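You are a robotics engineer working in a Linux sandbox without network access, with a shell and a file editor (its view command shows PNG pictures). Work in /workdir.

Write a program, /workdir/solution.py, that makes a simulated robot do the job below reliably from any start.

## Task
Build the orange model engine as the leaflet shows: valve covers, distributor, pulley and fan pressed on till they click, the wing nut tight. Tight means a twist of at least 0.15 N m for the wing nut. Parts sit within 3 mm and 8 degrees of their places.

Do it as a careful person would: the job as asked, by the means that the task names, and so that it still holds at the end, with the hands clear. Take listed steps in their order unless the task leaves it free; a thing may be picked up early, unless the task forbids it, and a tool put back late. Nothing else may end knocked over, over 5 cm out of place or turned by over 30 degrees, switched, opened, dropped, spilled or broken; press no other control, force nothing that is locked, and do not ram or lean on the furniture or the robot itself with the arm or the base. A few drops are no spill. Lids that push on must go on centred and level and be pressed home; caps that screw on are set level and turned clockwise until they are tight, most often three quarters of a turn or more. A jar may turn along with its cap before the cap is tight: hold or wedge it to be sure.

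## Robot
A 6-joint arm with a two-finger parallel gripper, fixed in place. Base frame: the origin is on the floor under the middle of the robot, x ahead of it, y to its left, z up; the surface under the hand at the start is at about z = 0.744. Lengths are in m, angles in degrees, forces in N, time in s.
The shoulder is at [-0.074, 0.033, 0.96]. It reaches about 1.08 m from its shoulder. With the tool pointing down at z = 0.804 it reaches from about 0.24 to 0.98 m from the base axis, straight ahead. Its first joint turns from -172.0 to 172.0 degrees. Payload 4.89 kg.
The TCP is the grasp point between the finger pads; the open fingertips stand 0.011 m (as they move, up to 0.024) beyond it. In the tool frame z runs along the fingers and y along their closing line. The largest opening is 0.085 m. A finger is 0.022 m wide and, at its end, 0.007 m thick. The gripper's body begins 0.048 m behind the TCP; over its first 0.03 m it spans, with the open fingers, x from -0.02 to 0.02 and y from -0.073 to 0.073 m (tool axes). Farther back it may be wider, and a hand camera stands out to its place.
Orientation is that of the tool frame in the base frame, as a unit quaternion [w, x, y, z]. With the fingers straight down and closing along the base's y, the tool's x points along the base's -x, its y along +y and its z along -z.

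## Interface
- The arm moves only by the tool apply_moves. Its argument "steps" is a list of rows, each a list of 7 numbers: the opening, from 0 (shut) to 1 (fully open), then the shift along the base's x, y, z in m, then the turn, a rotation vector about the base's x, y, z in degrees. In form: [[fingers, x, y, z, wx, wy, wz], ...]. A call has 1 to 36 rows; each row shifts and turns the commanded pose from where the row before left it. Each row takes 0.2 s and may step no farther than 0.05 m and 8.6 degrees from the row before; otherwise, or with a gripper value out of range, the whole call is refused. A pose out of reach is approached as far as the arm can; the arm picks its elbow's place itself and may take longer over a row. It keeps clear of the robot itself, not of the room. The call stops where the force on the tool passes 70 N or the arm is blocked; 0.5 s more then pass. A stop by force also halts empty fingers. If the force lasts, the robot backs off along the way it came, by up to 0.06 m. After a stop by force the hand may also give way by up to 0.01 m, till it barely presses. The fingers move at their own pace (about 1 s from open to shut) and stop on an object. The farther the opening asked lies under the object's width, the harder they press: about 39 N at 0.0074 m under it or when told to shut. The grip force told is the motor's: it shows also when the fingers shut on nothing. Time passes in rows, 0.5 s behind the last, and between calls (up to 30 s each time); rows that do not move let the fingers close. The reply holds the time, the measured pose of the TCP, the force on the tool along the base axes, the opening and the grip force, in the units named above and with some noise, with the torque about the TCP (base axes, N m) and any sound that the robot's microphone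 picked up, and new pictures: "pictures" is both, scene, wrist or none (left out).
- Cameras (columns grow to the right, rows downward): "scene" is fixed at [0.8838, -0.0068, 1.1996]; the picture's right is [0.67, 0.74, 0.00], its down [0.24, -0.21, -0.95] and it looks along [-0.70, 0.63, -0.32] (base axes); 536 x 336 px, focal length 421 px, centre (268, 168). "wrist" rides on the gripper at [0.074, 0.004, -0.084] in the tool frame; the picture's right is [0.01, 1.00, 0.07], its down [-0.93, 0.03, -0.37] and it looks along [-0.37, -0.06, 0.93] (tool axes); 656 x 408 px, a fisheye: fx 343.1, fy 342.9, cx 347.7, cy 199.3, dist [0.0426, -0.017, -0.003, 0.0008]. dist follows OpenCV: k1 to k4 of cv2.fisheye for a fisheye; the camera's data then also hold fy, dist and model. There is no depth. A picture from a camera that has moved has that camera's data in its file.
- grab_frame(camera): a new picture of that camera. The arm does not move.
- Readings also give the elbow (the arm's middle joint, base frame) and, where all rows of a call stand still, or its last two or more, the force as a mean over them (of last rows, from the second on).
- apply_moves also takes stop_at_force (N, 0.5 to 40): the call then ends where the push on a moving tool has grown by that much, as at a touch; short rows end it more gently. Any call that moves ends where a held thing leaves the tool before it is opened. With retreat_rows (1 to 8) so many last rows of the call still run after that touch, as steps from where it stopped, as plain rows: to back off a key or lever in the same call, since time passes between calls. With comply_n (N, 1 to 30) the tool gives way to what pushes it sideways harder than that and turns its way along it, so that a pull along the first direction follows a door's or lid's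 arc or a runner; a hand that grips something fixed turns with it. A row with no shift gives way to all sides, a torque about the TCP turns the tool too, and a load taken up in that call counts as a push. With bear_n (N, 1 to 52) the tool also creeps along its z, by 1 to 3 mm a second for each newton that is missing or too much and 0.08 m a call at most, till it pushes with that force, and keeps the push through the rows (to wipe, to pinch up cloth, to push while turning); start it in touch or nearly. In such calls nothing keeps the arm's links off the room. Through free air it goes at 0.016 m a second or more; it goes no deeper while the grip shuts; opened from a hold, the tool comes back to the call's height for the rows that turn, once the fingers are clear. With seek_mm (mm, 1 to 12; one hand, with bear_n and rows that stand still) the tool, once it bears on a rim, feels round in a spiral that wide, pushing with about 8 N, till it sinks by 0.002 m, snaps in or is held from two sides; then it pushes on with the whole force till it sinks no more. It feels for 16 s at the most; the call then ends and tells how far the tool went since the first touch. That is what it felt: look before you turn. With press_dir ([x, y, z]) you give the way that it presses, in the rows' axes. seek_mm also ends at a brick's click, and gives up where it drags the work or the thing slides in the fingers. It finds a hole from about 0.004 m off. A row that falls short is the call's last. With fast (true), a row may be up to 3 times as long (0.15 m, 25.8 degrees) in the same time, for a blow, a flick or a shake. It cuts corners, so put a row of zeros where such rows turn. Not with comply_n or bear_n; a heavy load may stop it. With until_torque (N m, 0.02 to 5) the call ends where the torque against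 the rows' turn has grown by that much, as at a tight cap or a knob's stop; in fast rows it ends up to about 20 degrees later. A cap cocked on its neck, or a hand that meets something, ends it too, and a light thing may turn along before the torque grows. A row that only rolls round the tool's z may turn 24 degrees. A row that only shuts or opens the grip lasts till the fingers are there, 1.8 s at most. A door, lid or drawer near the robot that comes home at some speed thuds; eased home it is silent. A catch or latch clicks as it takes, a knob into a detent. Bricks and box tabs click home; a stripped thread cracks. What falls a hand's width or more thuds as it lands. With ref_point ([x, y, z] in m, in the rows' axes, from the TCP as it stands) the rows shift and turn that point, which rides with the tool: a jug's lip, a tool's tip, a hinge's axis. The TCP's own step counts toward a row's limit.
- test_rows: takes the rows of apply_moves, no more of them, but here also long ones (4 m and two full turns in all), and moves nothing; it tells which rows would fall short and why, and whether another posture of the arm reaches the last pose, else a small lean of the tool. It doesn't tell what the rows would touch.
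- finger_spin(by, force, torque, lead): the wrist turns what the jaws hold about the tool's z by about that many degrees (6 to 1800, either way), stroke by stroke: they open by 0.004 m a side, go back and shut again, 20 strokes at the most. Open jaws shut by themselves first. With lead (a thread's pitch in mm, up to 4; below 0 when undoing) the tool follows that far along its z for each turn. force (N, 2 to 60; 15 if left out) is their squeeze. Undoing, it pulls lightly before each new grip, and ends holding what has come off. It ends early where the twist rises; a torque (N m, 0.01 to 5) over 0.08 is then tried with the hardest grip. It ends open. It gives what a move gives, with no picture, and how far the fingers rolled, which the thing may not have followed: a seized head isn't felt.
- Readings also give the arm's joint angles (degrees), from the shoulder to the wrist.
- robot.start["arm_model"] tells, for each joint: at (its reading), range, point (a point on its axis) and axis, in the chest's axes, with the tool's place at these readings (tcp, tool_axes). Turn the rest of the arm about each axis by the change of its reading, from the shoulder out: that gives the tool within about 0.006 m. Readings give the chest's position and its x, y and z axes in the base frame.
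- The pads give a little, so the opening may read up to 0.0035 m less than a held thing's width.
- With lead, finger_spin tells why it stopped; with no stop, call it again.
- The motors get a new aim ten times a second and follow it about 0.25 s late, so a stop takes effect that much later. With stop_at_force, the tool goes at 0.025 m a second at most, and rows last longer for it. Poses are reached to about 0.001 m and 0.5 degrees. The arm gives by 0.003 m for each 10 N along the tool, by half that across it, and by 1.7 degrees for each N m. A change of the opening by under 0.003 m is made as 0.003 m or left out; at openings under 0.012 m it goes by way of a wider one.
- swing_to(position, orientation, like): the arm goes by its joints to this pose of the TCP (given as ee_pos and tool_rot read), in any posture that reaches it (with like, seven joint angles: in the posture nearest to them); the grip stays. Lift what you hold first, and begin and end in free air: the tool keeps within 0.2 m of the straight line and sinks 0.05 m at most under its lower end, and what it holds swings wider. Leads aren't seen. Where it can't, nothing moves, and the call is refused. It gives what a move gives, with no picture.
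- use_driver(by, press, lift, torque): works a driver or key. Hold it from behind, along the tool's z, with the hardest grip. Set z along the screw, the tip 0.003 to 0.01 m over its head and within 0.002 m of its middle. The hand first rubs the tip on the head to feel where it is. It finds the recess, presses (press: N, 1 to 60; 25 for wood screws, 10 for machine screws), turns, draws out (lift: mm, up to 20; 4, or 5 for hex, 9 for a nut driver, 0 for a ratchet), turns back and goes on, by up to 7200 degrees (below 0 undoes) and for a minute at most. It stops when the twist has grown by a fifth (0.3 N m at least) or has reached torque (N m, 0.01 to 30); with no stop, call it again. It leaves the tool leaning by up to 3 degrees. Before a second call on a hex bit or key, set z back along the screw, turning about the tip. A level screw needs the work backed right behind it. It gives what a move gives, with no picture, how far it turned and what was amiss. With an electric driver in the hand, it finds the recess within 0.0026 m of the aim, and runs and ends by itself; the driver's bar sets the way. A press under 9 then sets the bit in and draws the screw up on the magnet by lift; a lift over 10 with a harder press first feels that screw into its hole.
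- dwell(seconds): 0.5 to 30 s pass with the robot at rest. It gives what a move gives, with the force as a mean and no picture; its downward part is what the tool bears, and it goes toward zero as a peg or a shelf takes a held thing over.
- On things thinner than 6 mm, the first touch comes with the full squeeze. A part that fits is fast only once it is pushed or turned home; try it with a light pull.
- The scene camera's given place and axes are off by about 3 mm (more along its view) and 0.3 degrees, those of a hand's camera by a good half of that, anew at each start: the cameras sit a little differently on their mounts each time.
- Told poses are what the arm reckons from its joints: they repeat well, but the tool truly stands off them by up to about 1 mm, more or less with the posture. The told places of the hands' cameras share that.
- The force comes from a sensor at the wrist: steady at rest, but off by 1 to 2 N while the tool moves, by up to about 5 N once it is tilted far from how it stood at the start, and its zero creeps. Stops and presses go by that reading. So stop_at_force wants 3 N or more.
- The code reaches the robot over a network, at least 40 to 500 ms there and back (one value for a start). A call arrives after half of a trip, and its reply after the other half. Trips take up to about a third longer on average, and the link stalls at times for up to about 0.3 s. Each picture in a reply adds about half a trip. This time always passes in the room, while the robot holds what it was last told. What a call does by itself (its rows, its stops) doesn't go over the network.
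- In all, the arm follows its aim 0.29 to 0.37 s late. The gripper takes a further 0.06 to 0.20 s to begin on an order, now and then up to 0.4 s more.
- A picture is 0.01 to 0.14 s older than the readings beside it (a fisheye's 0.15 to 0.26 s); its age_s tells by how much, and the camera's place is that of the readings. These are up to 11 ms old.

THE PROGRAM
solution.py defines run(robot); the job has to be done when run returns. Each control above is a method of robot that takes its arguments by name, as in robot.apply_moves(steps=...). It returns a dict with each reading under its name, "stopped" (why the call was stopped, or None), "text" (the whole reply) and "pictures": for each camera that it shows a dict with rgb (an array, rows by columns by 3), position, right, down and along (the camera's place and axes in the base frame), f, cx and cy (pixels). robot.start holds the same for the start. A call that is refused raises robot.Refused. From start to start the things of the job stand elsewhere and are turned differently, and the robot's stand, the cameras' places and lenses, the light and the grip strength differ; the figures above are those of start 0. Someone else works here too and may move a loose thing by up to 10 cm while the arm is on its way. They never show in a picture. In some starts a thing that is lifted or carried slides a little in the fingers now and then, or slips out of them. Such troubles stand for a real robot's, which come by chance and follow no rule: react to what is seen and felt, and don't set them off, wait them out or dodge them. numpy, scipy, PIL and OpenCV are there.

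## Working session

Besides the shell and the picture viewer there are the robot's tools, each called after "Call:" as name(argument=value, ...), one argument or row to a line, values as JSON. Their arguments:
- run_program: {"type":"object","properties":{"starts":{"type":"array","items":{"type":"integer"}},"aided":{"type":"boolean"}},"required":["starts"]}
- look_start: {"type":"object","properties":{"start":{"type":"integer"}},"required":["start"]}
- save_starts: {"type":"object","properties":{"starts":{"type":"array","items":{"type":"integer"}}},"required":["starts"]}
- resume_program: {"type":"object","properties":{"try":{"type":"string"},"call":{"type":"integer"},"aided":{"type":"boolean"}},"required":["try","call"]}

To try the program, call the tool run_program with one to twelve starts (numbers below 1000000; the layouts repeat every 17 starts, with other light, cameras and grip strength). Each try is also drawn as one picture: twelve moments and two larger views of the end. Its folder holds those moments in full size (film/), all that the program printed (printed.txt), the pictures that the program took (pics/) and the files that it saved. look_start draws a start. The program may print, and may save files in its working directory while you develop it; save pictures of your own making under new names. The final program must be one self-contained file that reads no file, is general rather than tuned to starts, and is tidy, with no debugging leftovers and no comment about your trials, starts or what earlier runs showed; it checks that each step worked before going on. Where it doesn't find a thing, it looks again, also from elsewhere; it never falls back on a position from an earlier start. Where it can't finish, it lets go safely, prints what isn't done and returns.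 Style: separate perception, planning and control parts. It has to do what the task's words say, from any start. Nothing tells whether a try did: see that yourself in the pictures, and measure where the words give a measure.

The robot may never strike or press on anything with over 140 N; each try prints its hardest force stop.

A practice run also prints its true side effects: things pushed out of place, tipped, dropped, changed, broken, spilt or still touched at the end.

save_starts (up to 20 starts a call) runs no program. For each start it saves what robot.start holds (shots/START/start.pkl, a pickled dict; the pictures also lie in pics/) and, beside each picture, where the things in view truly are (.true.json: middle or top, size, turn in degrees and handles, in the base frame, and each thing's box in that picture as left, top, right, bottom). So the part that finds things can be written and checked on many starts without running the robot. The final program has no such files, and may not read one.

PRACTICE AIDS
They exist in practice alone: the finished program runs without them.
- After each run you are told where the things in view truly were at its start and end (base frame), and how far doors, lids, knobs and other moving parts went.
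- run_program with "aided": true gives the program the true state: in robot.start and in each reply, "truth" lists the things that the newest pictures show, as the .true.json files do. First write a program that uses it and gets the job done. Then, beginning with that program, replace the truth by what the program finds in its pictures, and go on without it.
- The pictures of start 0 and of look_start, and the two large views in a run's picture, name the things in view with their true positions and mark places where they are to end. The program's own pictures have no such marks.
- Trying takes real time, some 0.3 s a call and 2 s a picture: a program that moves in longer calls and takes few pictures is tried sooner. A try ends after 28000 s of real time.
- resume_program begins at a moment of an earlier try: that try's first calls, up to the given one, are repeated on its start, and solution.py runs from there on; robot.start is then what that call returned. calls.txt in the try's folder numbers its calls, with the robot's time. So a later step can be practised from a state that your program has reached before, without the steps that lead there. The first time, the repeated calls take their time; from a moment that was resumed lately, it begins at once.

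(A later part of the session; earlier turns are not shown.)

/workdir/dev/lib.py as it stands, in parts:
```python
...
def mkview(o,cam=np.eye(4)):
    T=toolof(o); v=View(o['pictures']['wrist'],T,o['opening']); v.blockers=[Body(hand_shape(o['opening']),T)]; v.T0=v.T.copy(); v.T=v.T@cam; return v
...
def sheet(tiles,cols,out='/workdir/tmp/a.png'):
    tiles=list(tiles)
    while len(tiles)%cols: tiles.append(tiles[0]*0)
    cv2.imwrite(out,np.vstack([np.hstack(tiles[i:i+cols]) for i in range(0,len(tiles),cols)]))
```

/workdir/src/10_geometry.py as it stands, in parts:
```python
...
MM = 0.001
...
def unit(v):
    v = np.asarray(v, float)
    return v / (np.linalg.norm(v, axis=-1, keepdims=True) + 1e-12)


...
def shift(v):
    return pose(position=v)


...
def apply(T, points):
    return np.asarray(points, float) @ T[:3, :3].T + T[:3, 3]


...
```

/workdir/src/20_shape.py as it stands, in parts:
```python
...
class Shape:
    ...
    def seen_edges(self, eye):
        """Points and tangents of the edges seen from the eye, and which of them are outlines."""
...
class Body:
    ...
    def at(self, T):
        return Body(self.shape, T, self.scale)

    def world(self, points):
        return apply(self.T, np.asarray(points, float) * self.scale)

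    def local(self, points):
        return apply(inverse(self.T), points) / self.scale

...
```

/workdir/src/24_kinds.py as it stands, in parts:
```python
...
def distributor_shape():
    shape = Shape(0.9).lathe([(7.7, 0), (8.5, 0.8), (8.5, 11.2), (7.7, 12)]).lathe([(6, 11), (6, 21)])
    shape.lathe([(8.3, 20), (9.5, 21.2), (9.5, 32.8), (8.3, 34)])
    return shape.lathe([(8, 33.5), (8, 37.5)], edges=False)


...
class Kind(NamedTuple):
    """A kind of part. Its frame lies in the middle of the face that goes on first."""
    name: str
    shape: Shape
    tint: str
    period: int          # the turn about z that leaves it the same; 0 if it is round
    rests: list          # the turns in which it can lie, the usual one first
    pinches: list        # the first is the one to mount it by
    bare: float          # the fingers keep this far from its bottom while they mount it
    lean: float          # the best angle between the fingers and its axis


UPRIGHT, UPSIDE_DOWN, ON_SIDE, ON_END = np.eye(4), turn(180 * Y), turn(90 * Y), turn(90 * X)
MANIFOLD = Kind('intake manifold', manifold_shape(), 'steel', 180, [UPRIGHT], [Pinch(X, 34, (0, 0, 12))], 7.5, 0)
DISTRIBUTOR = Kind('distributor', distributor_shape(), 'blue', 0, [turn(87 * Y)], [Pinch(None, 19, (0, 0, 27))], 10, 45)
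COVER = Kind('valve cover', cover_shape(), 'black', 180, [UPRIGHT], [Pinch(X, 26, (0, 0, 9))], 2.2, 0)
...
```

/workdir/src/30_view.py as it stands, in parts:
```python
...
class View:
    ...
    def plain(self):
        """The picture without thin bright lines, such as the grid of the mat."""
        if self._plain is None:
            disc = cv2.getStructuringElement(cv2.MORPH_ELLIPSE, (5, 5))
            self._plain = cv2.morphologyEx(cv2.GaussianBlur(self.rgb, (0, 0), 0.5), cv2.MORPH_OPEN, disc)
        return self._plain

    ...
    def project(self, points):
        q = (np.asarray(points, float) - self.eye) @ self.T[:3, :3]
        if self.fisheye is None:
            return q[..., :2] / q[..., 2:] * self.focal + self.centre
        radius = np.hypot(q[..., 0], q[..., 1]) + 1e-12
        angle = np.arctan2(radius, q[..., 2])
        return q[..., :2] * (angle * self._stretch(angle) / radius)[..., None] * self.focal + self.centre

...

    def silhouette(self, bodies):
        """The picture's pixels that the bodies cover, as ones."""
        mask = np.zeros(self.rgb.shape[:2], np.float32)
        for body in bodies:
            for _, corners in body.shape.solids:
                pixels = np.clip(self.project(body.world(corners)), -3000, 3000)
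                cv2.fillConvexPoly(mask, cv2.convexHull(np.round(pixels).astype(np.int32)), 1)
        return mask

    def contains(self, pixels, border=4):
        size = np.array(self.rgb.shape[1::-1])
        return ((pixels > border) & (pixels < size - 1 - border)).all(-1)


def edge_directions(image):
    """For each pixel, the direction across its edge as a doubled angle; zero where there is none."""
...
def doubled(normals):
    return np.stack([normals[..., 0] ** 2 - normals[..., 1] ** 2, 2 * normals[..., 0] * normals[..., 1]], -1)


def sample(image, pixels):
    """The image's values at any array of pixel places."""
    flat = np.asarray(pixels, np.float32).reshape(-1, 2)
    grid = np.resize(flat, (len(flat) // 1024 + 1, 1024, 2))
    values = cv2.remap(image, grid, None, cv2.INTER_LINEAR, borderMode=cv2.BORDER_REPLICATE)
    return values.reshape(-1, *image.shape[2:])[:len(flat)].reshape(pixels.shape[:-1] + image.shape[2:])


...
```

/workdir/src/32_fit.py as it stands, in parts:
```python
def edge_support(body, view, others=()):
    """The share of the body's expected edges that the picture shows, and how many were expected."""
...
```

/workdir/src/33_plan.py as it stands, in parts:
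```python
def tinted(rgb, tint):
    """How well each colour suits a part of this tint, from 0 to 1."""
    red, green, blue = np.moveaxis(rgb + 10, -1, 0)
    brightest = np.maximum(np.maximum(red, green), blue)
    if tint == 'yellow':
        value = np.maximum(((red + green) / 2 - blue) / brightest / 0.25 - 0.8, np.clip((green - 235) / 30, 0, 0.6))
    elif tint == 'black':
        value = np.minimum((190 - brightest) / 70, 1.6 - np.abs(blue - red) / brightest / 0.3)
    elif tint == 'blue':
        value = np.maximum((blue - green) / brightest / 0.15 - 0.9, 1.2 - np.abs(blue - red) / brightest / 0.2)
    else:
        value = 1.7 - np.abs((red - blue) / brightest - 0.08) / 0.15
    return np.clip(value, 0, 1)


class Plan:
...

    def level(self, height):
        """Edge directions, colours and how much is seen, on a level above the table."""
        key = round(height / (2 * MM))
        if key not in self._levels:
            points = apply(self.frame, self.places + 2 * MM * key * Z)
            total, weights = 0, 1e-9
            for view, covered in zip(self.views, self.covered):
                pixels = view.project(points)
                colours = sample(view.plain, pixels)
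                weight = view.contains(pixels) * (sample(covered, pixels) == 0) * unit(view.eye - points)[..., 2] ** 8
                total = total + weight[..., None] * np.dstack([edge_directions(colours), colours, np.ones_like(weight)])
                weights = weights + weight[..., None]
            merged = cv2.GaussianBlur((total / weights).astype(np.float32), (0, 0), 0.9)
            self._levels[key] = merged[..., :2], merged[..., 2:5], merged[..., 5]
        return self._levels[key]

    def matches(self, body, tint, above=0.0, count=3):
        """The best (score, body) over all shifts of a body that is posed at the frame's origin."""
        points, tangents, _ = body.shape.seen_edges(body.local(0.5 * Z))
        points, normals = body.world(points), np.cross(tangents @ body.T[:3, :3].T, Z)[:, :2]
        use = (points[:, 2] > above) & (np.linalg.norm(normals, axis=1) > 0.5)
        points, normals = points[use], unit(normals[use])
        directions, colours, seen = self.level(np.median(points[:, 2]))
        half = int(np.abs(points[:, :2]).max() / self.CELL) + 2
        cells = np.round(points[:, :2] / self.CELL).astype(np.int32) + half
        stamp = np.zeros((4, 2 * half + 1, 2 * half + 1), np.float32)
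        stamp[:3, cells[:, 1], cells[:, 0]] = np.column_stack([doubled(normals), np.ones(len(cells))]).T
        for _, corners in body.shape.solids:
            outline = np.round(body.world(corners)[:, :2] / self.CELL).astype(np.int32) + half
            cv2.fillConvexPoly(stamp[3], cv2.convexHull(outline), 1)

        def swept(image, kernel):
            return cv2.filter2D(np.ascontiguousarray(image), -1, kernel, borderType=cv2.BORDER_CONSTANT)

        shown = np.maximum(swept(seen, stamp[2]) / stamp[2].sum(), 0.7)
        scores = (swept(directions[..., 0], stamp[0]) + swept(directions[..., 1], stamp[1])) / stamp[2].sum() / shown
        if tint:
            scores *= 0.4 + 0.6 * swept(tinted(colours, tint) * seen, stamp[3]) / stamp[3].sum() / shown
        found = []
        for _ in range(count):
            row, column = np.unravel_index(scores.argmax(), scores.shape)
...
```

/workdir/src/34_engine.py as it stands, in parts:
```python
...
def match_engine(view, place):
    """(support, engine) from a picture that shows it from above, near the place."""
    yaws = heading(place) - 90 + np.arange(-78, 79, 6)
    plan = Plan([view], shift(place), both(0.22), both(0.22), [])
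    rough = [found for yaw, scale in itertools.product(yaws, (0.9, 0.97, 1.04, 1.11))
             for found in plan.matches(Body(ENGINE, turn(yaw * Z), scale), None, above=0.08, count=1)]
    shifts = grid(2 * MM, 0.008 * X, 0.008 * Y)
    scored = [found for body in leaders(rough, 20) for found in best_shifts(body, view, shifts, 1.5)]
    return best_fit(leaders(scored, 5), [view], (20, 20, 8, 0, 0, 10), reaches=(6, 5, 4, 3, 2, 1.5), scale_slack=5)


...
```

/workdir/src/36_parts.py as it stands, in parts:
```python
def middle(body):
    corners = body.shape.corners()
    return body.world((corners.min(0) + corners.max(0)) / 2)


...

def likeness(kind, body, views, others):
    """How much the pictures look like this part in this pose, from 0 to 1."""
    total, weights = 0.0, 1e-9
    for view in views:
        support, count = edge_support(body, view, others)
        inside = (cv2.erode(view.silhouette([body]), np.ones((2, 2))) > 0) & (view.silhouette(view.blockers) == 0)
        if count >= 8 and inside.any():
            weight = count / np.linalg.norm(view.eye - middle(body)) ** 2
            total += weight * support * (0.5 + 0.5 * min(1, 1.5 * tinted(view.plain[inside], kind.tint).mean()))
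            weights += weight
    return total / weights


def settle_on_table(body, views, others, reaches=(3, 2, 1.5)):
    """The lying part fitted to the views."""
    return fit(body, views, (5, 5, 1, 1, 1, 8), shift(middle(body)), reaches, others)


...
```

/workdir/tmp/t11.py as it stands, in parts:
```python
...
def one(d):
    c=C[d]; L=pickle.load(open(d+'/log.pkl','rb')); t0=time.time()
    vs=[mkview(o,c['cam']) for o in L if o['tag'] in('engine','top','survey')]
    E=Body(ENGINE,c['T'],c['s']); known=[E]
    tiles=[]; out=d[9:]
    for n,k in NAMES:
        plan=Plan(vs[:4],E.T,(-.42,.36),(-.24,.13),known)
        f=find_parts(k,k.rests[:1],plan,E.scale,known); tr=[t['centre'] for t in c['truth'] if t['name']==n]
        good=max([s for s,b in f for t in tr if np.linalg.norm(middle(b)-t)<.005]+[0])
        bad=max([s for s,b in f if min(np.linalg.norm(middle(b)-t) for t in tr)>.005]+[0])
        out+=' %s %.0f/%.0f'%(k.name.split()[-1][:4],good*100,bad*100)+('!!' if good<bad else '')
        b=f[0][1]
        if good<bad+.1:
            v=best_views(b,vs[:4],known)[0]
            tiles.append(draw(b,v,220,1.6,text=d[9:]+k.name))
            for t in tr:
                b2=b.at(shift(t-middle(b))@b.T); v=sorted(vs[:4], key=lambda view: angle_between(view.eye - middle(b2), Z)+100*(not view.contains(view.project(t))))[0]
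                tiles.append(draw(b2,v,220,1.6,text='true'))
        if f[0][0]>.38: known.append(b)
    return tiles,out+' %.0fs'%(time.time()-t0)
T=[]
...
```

View /workdir/tmp/a.png

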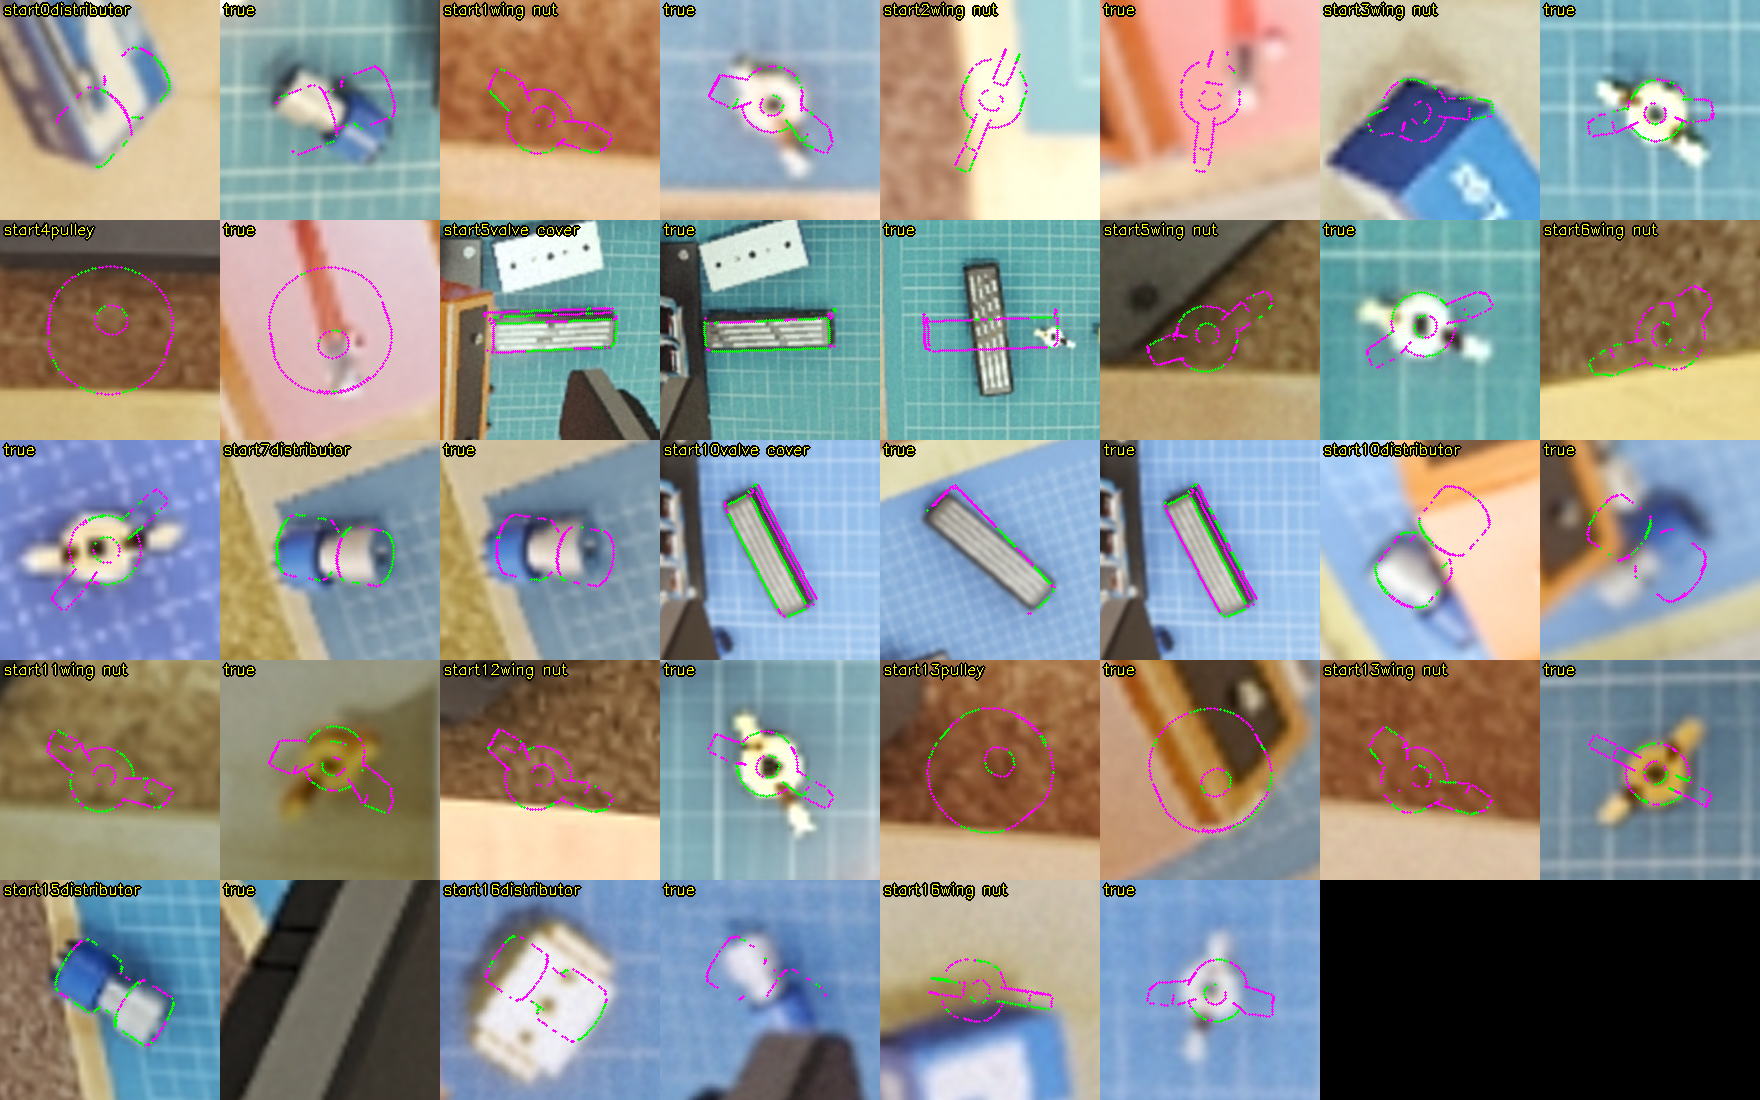

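```bash
cd /workdir && python - <<'EOF'
import re
def sub(f,a,b):
    s=open(f).read(); assert a in s,(f,a); open(f,'w').write(s.replace(a,b))
sub('src/30_view.py','''        """The picture without thin bright lines, such as the grid of the mat."""
        if self._plain is None:
            disc = cv2.getStructuringElement(cv2.MORPH_ELLIPSE, (5, 5))
            self._plain = cv2.morphologyEx(cv2.GaussianBlur(self.rgb, (0, 0), 0.5), cv2.MORPH_OPEN, disc)
''','''        """The picture without thin lines that are no brighter than the grid of the mat."""
        if self._plain is None:
            smooth = cv2.GaussianBlur(self.rgb, (0, 0), 0.5)
            opened = cv2.morphologyEx(smooth, cv2.MORPH_OPEN, cv2.getStructuringElement(cv2.MORPH_ELLIPSE, (5, 5)))
            mat = ndimage.minimum_filter(opened[..., 2] > 1.15 * opened[..., 0] + 10, 9)
            lines = np.percentile((smooth - opened)[mat], 98, axis=0) if mat.any() else np.zeros(3)
            self._plain = np.maximum(opened, smooth - lines.astype(np.float32))
''')
sub('src/30_view.py','''    def silhouette(self, bodies):
        """The picture's pixels that the bodies cover, as ones."""
        mask = np.zeros(self.rgb.shape[:2], np.float32)
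        for body in bodies:
            for _, corners in body.shape.solids:
''','''    def silhouette(self, bodies, pieces=slice(None)):
        """The picture's pixels that the bodies cover, as ones."""
        mask = np.zeros(self.rgb.shape[:2], np.float32)
        for body in bodies:
            for _, corners in body.shape.solids[pieces]:
''')
sub('src/33_plan.py','''        value = np.maximum((blue - green) / brightest / 0.15 - 0.9, 1.2 - np.abs(blue - red) / brightest / 0.2)
''','''        value = np.minimum((blue - green) / brightest / 0.15 - 0.7, (blue - red) / brightest / 0.2 - 1)
''')
sub('src/33_plan.py','''np.clip((green - 235) / 30, 0, 0.6))''','''np.clip((red - 200) / 30, 0, 0.7))''')
sub('src/33_plan.py','''        value = np.minimum((190 - brightest) / 70, 1.6 - np.abs(blue - red) / brightest / 0.3)''','''        value = np.minimum(np.maximum((190 - brightest) / 70, 0.5), 1.6 - np.abs(blue - red) / brightest / 0.2)''')
s=open('src/33_plan.py').read()
a=s.index('    def level(')
s=s[:a]+'''    def level(self, height):
        """Edge directions, colours, how much is seen and how much it stands out, on a level above the table."""
        key = round(height / (2 * MM))
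        if key not in self._levels:
            points = apply(self.frame, self.places + 2 * MM * key * Z)
            total, weights = 0, 1e-9
            for view, covered in zip(self.views, self.covered):
                pixels = view.project(points)
                colours = sample(view.plain, pixels)
                weight = view.contains(pixels) * (sample(covered, pixels) == 0) * unit(view.eye - points)[..., 2] ** 8
                total = total + weight[..., None] * np.dstack([edge_directions(colours), colours, np.ones_like(weight)])
                weights = weights + weight[..., None]
            merged = (total / weights).astype(np.float32)
            nearest = ndimage.distance_transform_edt(merged[..., 5] < 0.5, return_distances=False, return_indices=True)
            colours = merged[..., 2:5][tuple(nearest)]
            ground = cv2.medianBlur(colours.astype(np.uint8), 81).astype(np.float32)
            contrast = np.linalg.norm(colours - ground, axis=-1) / (ground.mean(-1) + 60)
            merged = cv2.GaussianBlur(merged, (0, 0), 0.9)
            self._levels[key] = merged[..., :2], colours, merged[..., 5], np.clip(contrast / 0.22 - 0.4, 0, 1)
        return self._levels[key]

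    def matches(self, body, tints=(), above=0.0, count=3):
        """The best (score, body) over all shifts of a body that is posed at the frame's origin."""
        points, tangents, _ = body.shape.seen_edges(body.local(0.5 * Z))
        points, normals = body.world(points), np.cross(tangents @ body.T[:3, :3].T, Z)[:, :2]
        use = (points[:, 2] > above) & (np.linalg.norm(normals, axis=1) > 0.5)
        points, normals = points[use], unit(normals[use])
        directions, colours, seen, salient = self.level(np.median(points[:, 2]))
        half = int(np.abs(points[:, :2]).max() / self.CELL) + 10
        cells = np.round(points[:, :2] / self.CELL).astype(np.int32) + half
        stamp = np.zeros((3, 2 * half + 1, 2 * half + 1), np.float32)
        stamp[:, cells[:, 1], cells[:, 0]] = np.column_stack([doubled(normals), np.ones(len(cells))]).T

        def area(pieces):
            mask = np.zeros_like(stamp[0])
            for _, corners in body.shape.solids[pieces]:
                outline = np.round(body.world(corners)[:, :2] / self.CELL).astype(np.int32) + half
                cv2.fillConvexPoly(mask, cv2.convexHull(outline), 1)
            return mask

        def swept(image, kernel):
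            return cv2.filter2D(np.ascontiguousarray(image), -1, kernel, borderType=cv2.BORDER_CONSTANT)

        def shown(kernel):
            return np.maximum(swept(seen, kernel), 0.7 * kernel.sum())

        scores = (swept(directions[..., 0], stamp[0]) + swept(directions[..., 1], stamp[1])) / shown(stamp[2])
        if tints:
            whole = area(slice(None))
            around = cv2.dilate(whole, np.ones((13, 13))) - cv2.dilate(whole, np.ones((3, 3)))
            apart = swept(salient * seen, whole) / shown(whole) - swept(salient * seen, around) / shown(around)
            suits = sum(swept(tinted(colours, tint) * seen, area(pieces)) for tint, pieces in tints) / shown(whole)
            scores = (scores + 0.5 * apart) * (0.4 + 0.6 * suits)
        found = []
        for _ in range(count):
            row, column = np.unravel_index(scores.argmax(), scores.shape)
            found.append((float(scores[row, column]), body.at(self.frame @ shift(self.places[row, column]) @ body.T)))
            cv2.circle(scores, (int(column), int(row)), 12, 0, -1)
        return found
'''
open('src/33_plan.py','w').write(s)
sub('src/34_engine.py',', None, above',', above')
sub('src/36_parts.py','kind.tint)\n    found','kind.tints)\n    found')
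s=open('src/36_parts.py').read()
a=s.index('def likeness'); b=s.index('def settle_on')
s=s[:a]+'''def likeness(kind, body, views, others):
    """How much the pictures look like this part in this pose, from 0 to 1."""
    total, weights = 0.0, 1e-9
    for view in views:
        support, count = edge_support(body, view, others)
        free = view.silhouette(view.blockers) == 0
        suits = np.concatenate([tinted(view.plain[(view.silhouette([body], pieces) > 0) & free], tint)
                                for tint, pieces in kind.tints])
        if count >= 8 and len(suits):
            weight = count / np.linalg.norm(view.eye - middle(body)) ** 2
            total += weight * support * (0.4 + 0.6 * min(1, 1.6 * suits.mean()))
            weights += weight
    return total / weights


'''+s[b:]
open('src/36_parts.py','w').write(s)
s=open('src/24_kinds.py').read()
s=s.replace("    tint: str\n","    tints: list          # colours, each with the solids that have it\n")
s=s.replace("distributor_shape(), 'blue',","distributor_shape(), [('steel', slice(2)), ('blue', slice(2, None))],")
for t in ('steel','black','yellow'): s=s.replace("_shape(), '%s',"%t,"_shape(), %s,"%t.upper())
s=s.replace("UPRIGHT, UPSIDE_DOWN,","STEEL, BLACK, YELLOW = ([(tint, slice(None))] for tint in ('steel', 'black', 'yellow'))\nUPRIGHT, UPSIDE_DOWN,")
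open('src/24_kinds.py','w').write(s)
EOF
sed -i 's/if f\[0\]\[0\]>.38/if f[0][0]>.3/' tmp/t11.py; python tmp/t11.py
```

```text
start0 mani 83/47 clea 79/16 fan 78/18 cove 77/54 cove 33/32 carb 50/22 pull 81/13 dist 57/27 nut 70/20 25s
start1 mani 73/36 clea 93/24 fan 69/13 cove 71/56 cove 65/51 carb 60/17 pull 62/15 dist 0/25!! nut 29/26 24s
start2 mani 78/40 clea 79/16 fan 81/15 cove 84/60 cove 69/44 carb 59/20 pull 76/12 dist 56/31 nut 0/24!! 26s
start3 mani 61/35 clea 91/24 fan 80/17 cove 86/62 cove 54/39 carb 70/18 pull 79/18 dist 43/24 nut 36/16 23s
start4 mani 87/51 clea 94/15 fan 68/31 cove 86/60 cove 86/62 carb 73/17 pull 0/31!! dist 55/26 nut 69/21 26s
start5 mani 59/45 clea 92/19 fan 80/18 cove 88/67 cove 56/52 carb 63/17 pull 78/15 dist 44/22 nut 53/24 24s
start6 mani 80/45 clea 90/19 fan 78/16 cove 83/62 cove 41/26 carb 69/18 pull 84/32 dist 54/41 nut 0/18!! 25s
start7 mani 84/51 clea 94/21 fan 78/19 cove 80/61 cove 80/61 carb 69/22 pull 72/32 dist 0/49!! nut 70/25 24s
start8 mani 87/52 clea 94/13 fan 73/14 cove 65/50 cove 45/33 carb 60/17 pull 80/12 dist 51/23 nut 59/18 23s
start9 mani 76/38 clea 77/19 fan 75/13 cove 84/52 cove 69/52 carb 55/23 pull 72/19 dist 34/18 nut 57/21 24s
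start10 mani 85/48 clea 94/20 fan 75/18 cove 77/50 cove 39/27 carb 59/22 pull 69/31 dist 0/30!! nut 52/17 23s
start11 mani 78/43 clea 94/21 fan 79/17 cove 78/43 cove 54/43 carb 41/21 pull 83/19 dist 39/28 nut 0/27!! 25s
start12 mani 89/45 clea 75/19 fan 81/18 cove 91/68 cove 75/53 carb 83/23 pull 84/13 dist 55/34 nut 62/27 26s
start13 mani 86/50 clea 93/17 fan 81/17 cove 73/47 cove 66/47 carb 68/20 pull 0/22!! dist 49/29 nut 53/21 23s
start14 mani 72/41 clea 94/19 fan 78/16 cove 72/52 cove 57/41 carb 57/17 pull 59/20 dist 42/26 nut 57/24 23s
start15 mani 82/42 clea 89/23 fan 82/20 cove 84/61 cove 81/61 carb 58/22 pull 77/28 dist 46/38 nut 45/28 24s
start16 mani 81/35 clea 91/28 fan 69/15 cove 67/45 cove 60/45 carb 45/11 pull 58/16 dist 0/31!! nut 25/27!! 22s
```

View /workdir/tmp/a.png

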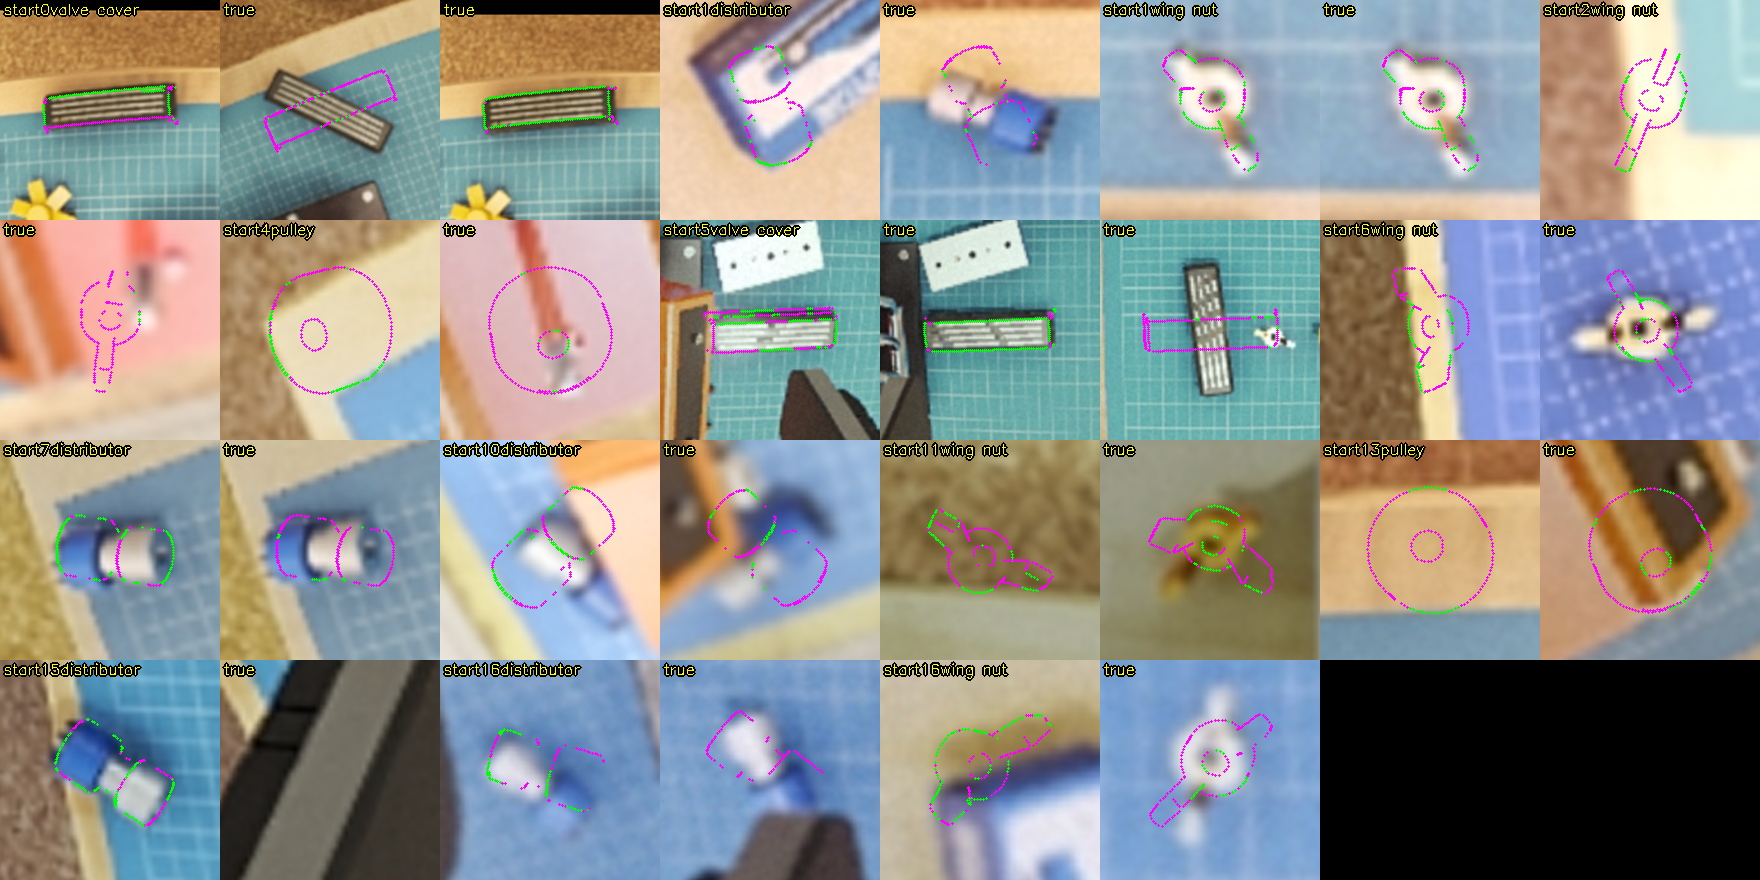

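```bash
cd /workdir && python - <<'EOF'
import pickle,numpy as np
L=pickle.load(open('runs/007_start0/log.pkl','rb'))
print({k:v for k,v in L[0].items() if k not in('pictures','truth','text')})
print(L[3]['text'])
for t in L[0]['truth']: print(t)
EOF
python - <<'EOF'
import os; os.chdir('/workdir')
exec(open('dev/lib.py').read())
L=pickle.load(open('runs/005_start12/log.pkl','rb'))
T=[]
for o in L:
    if o.get('tag') in('finned valve cover','distributor','crank pulley') and o.get('pictures'):
        v=mkview(o); c=[t['centre'] for t in o['truth'] if t['name']==o['tag']]
        if not c: continue
        c=min(c,key=lambda c:np.linalg.norm(v.eye-c)); u=v.project(c); k=1.4 if 'cover' in o['tag'] else 3
        T.append(cv2.warpAffine(v.rgb[...,::-1].astype(np.uint8),np.array([[k,0,200-k*u[0]],[0,k,200-k*u[1]]]),(400,400),flags=cv2.INTER_CUBIC))
sheet(T[:12],4)
EOF
```

```text
{'stopped': None, 't': 0.0, 'ee_pos': [0.051, 0.5223, 1.139], 'tool_rot': [0.0, -0.001, 1.0, 0.001], 'wrist_force': [0.0, 0.0, 0.0], 'wrist_torque': [0.0, 0.0, 0.0], 'opening': 0.0851, 'grasp_force': 0.1, 'joint angles': [76.1, 1.7, 0.0, 88.9, 90.6, 89.9, 76.0], 'elbow': [0.056, 0.014, 1.3849], 'chest position': [0.0, 0.0001, 0.96], 'chest axes': [[1.0, 0.0, 0.0], [0.0, 1.0, 0.0], [0.0, 0.0, 1.0]], 'arm_model': {'at': [76.1, 1.71, 0.0, 88.86, 90.64, 89.95, 76.04], 'range': [[-170.0, 170.0], [-95.0, 112.0], [0.0, 0.0], [2.0, 164.0], [-66.0, 273.0], [-170.0, 170.0], [-175.0, 175.0]], 'point': [[0.06, 0.0, 0.0], [-0.074, 0.0332, 0.0], [-0.074, 0.0332, 0.0], [0.0563, 0.014, 0.4248], [0.1504, 0.3945, 0.4209], [0.0272, 0.425, 0.4209], [0.0511, 0.5222, 0.321]], 'axis': [[0.0, 0.0, 1.0], [-0.9707, 0.2403, 0.0], [0.0, 0.0, 0.0], [-0.9707, 0.2403, 0.0], [0.9707, -0.2403, 0.0], [-0.2403, -0.9707, -0.0012], [-0.0006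, 0.0014, -1.0]], 'slides': [False, False, False, False, False, False, False], 'tcp': [0.051, 0.5224, 0.179], 'tool_axes': [[-1.0, -0.001, 0.0006], [-0.001, 1.0, 0.0014], [-0.0006, 0.0014, -1.0]]}, 'tag': 'start'}
t: 14.7
ee_pos: [0.2965, 0.5708, 1.0319]
tool_rot: [-0.071, -0.666, 0.742, -0.012]
wrist_force: [-0.2, 0.0, 0.0]
mean force: [-0.37, 0.11, -0.15]
wrist_torque: [-0.03, 0.01, 0.02]
opening: 0.0851
grasp_force: 0.0
joint angles: [54.8, 21.1, 0.0, 79.4, 92.2, 89.6, -29.0]
elbow: [0.1418, 0.1288, 1.357]
joints allow a turn about the tool's z of: [200.0, -140.0]
chest position: [0.0, 0.0001, 0.96]
chest axes: [[1.0, 0.0, 0.0], [0.0, 1.0, 0.0], [0.0, 0.0, 1.0]]
{'name': 'intake manifold', 'centre': [0.119, 0.578, 0.757], 'size': [0.036, 0.075, 0.022], 'yaw': -53.0, 'tilt': 0, 'foot_top_z': [0.746, 0.768]}
{'name': 'carburetor', 'centre': [0.145, 0.66, 0.757], 'size': [0.031, 0.048, 0.023], 'yaw': 25.0, 'tilt': 0, 'foot_top_z': [0.746, 0.769]}
{'name': 'round air cleaner', 'centre': [0.043, 0.653, 0.754], 'size': [0.061, 0.061, 0.018], 'yaw': -61.0, 'tilt': 0, 'foot_top_z': [0.746, 0.763]}
{'name': 'distributor', 'centre': [0.411, 0.679, 0.755], 'size': [0.02, 0.02, 0.036], 'yaw': -38.0, 'tilt': 86, 'foot_top_z': [0.744, 0.766]}
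{'name': 'finned valve cover', 'centre': [0.243, 0.494, 0.754], 'size': [0.027, 0.101, 0.017], 'yaw': -143.0, 'tilt': 0, 'foot_top_z': [0.746, 0.762]}
{'name': 'finned valve cover', 'centre': [0.378, 0.447, 0.754], 'size': [0.027, 0.101, 0.017], 'yaw': 87.0, 'tilt': 0, 'foot_top_z': [0.746, 0.762]}
{'name': 'crank pulley', 'centre': [0.449, 0.624, 0.753], 'size': [0.031, 0.031, 0.015], 'yaw': 51.0, 'tilt': 0, 'foot_top_z': [0.746, 0.76]}
{'name': 'cooling fan', 'centre': [0.438, 0.522, 0.759], 'size': [0.053, 0.052, 0.027], 'yaw': 157.0, 'tilt': 0, 'foot_top_z': [0.746, 0.773]}
{'name': 'wing nut', 'centre': [0.485, 0.473, 0.753], 'size': [0.031, 0.014, 0.016], 'yaw': -148.0, 'tilt': 0, 'foot_top_z': [0.746, 0.761]}
{'name': 'boxed car', 'centre': [-0.059, 0.711, 0.758], 'size': [0.09, 0.038, 0.028], 'yaw': 104.0, 'tilt': 0, 'foot_top_z': [0.744, 0.772]}
```

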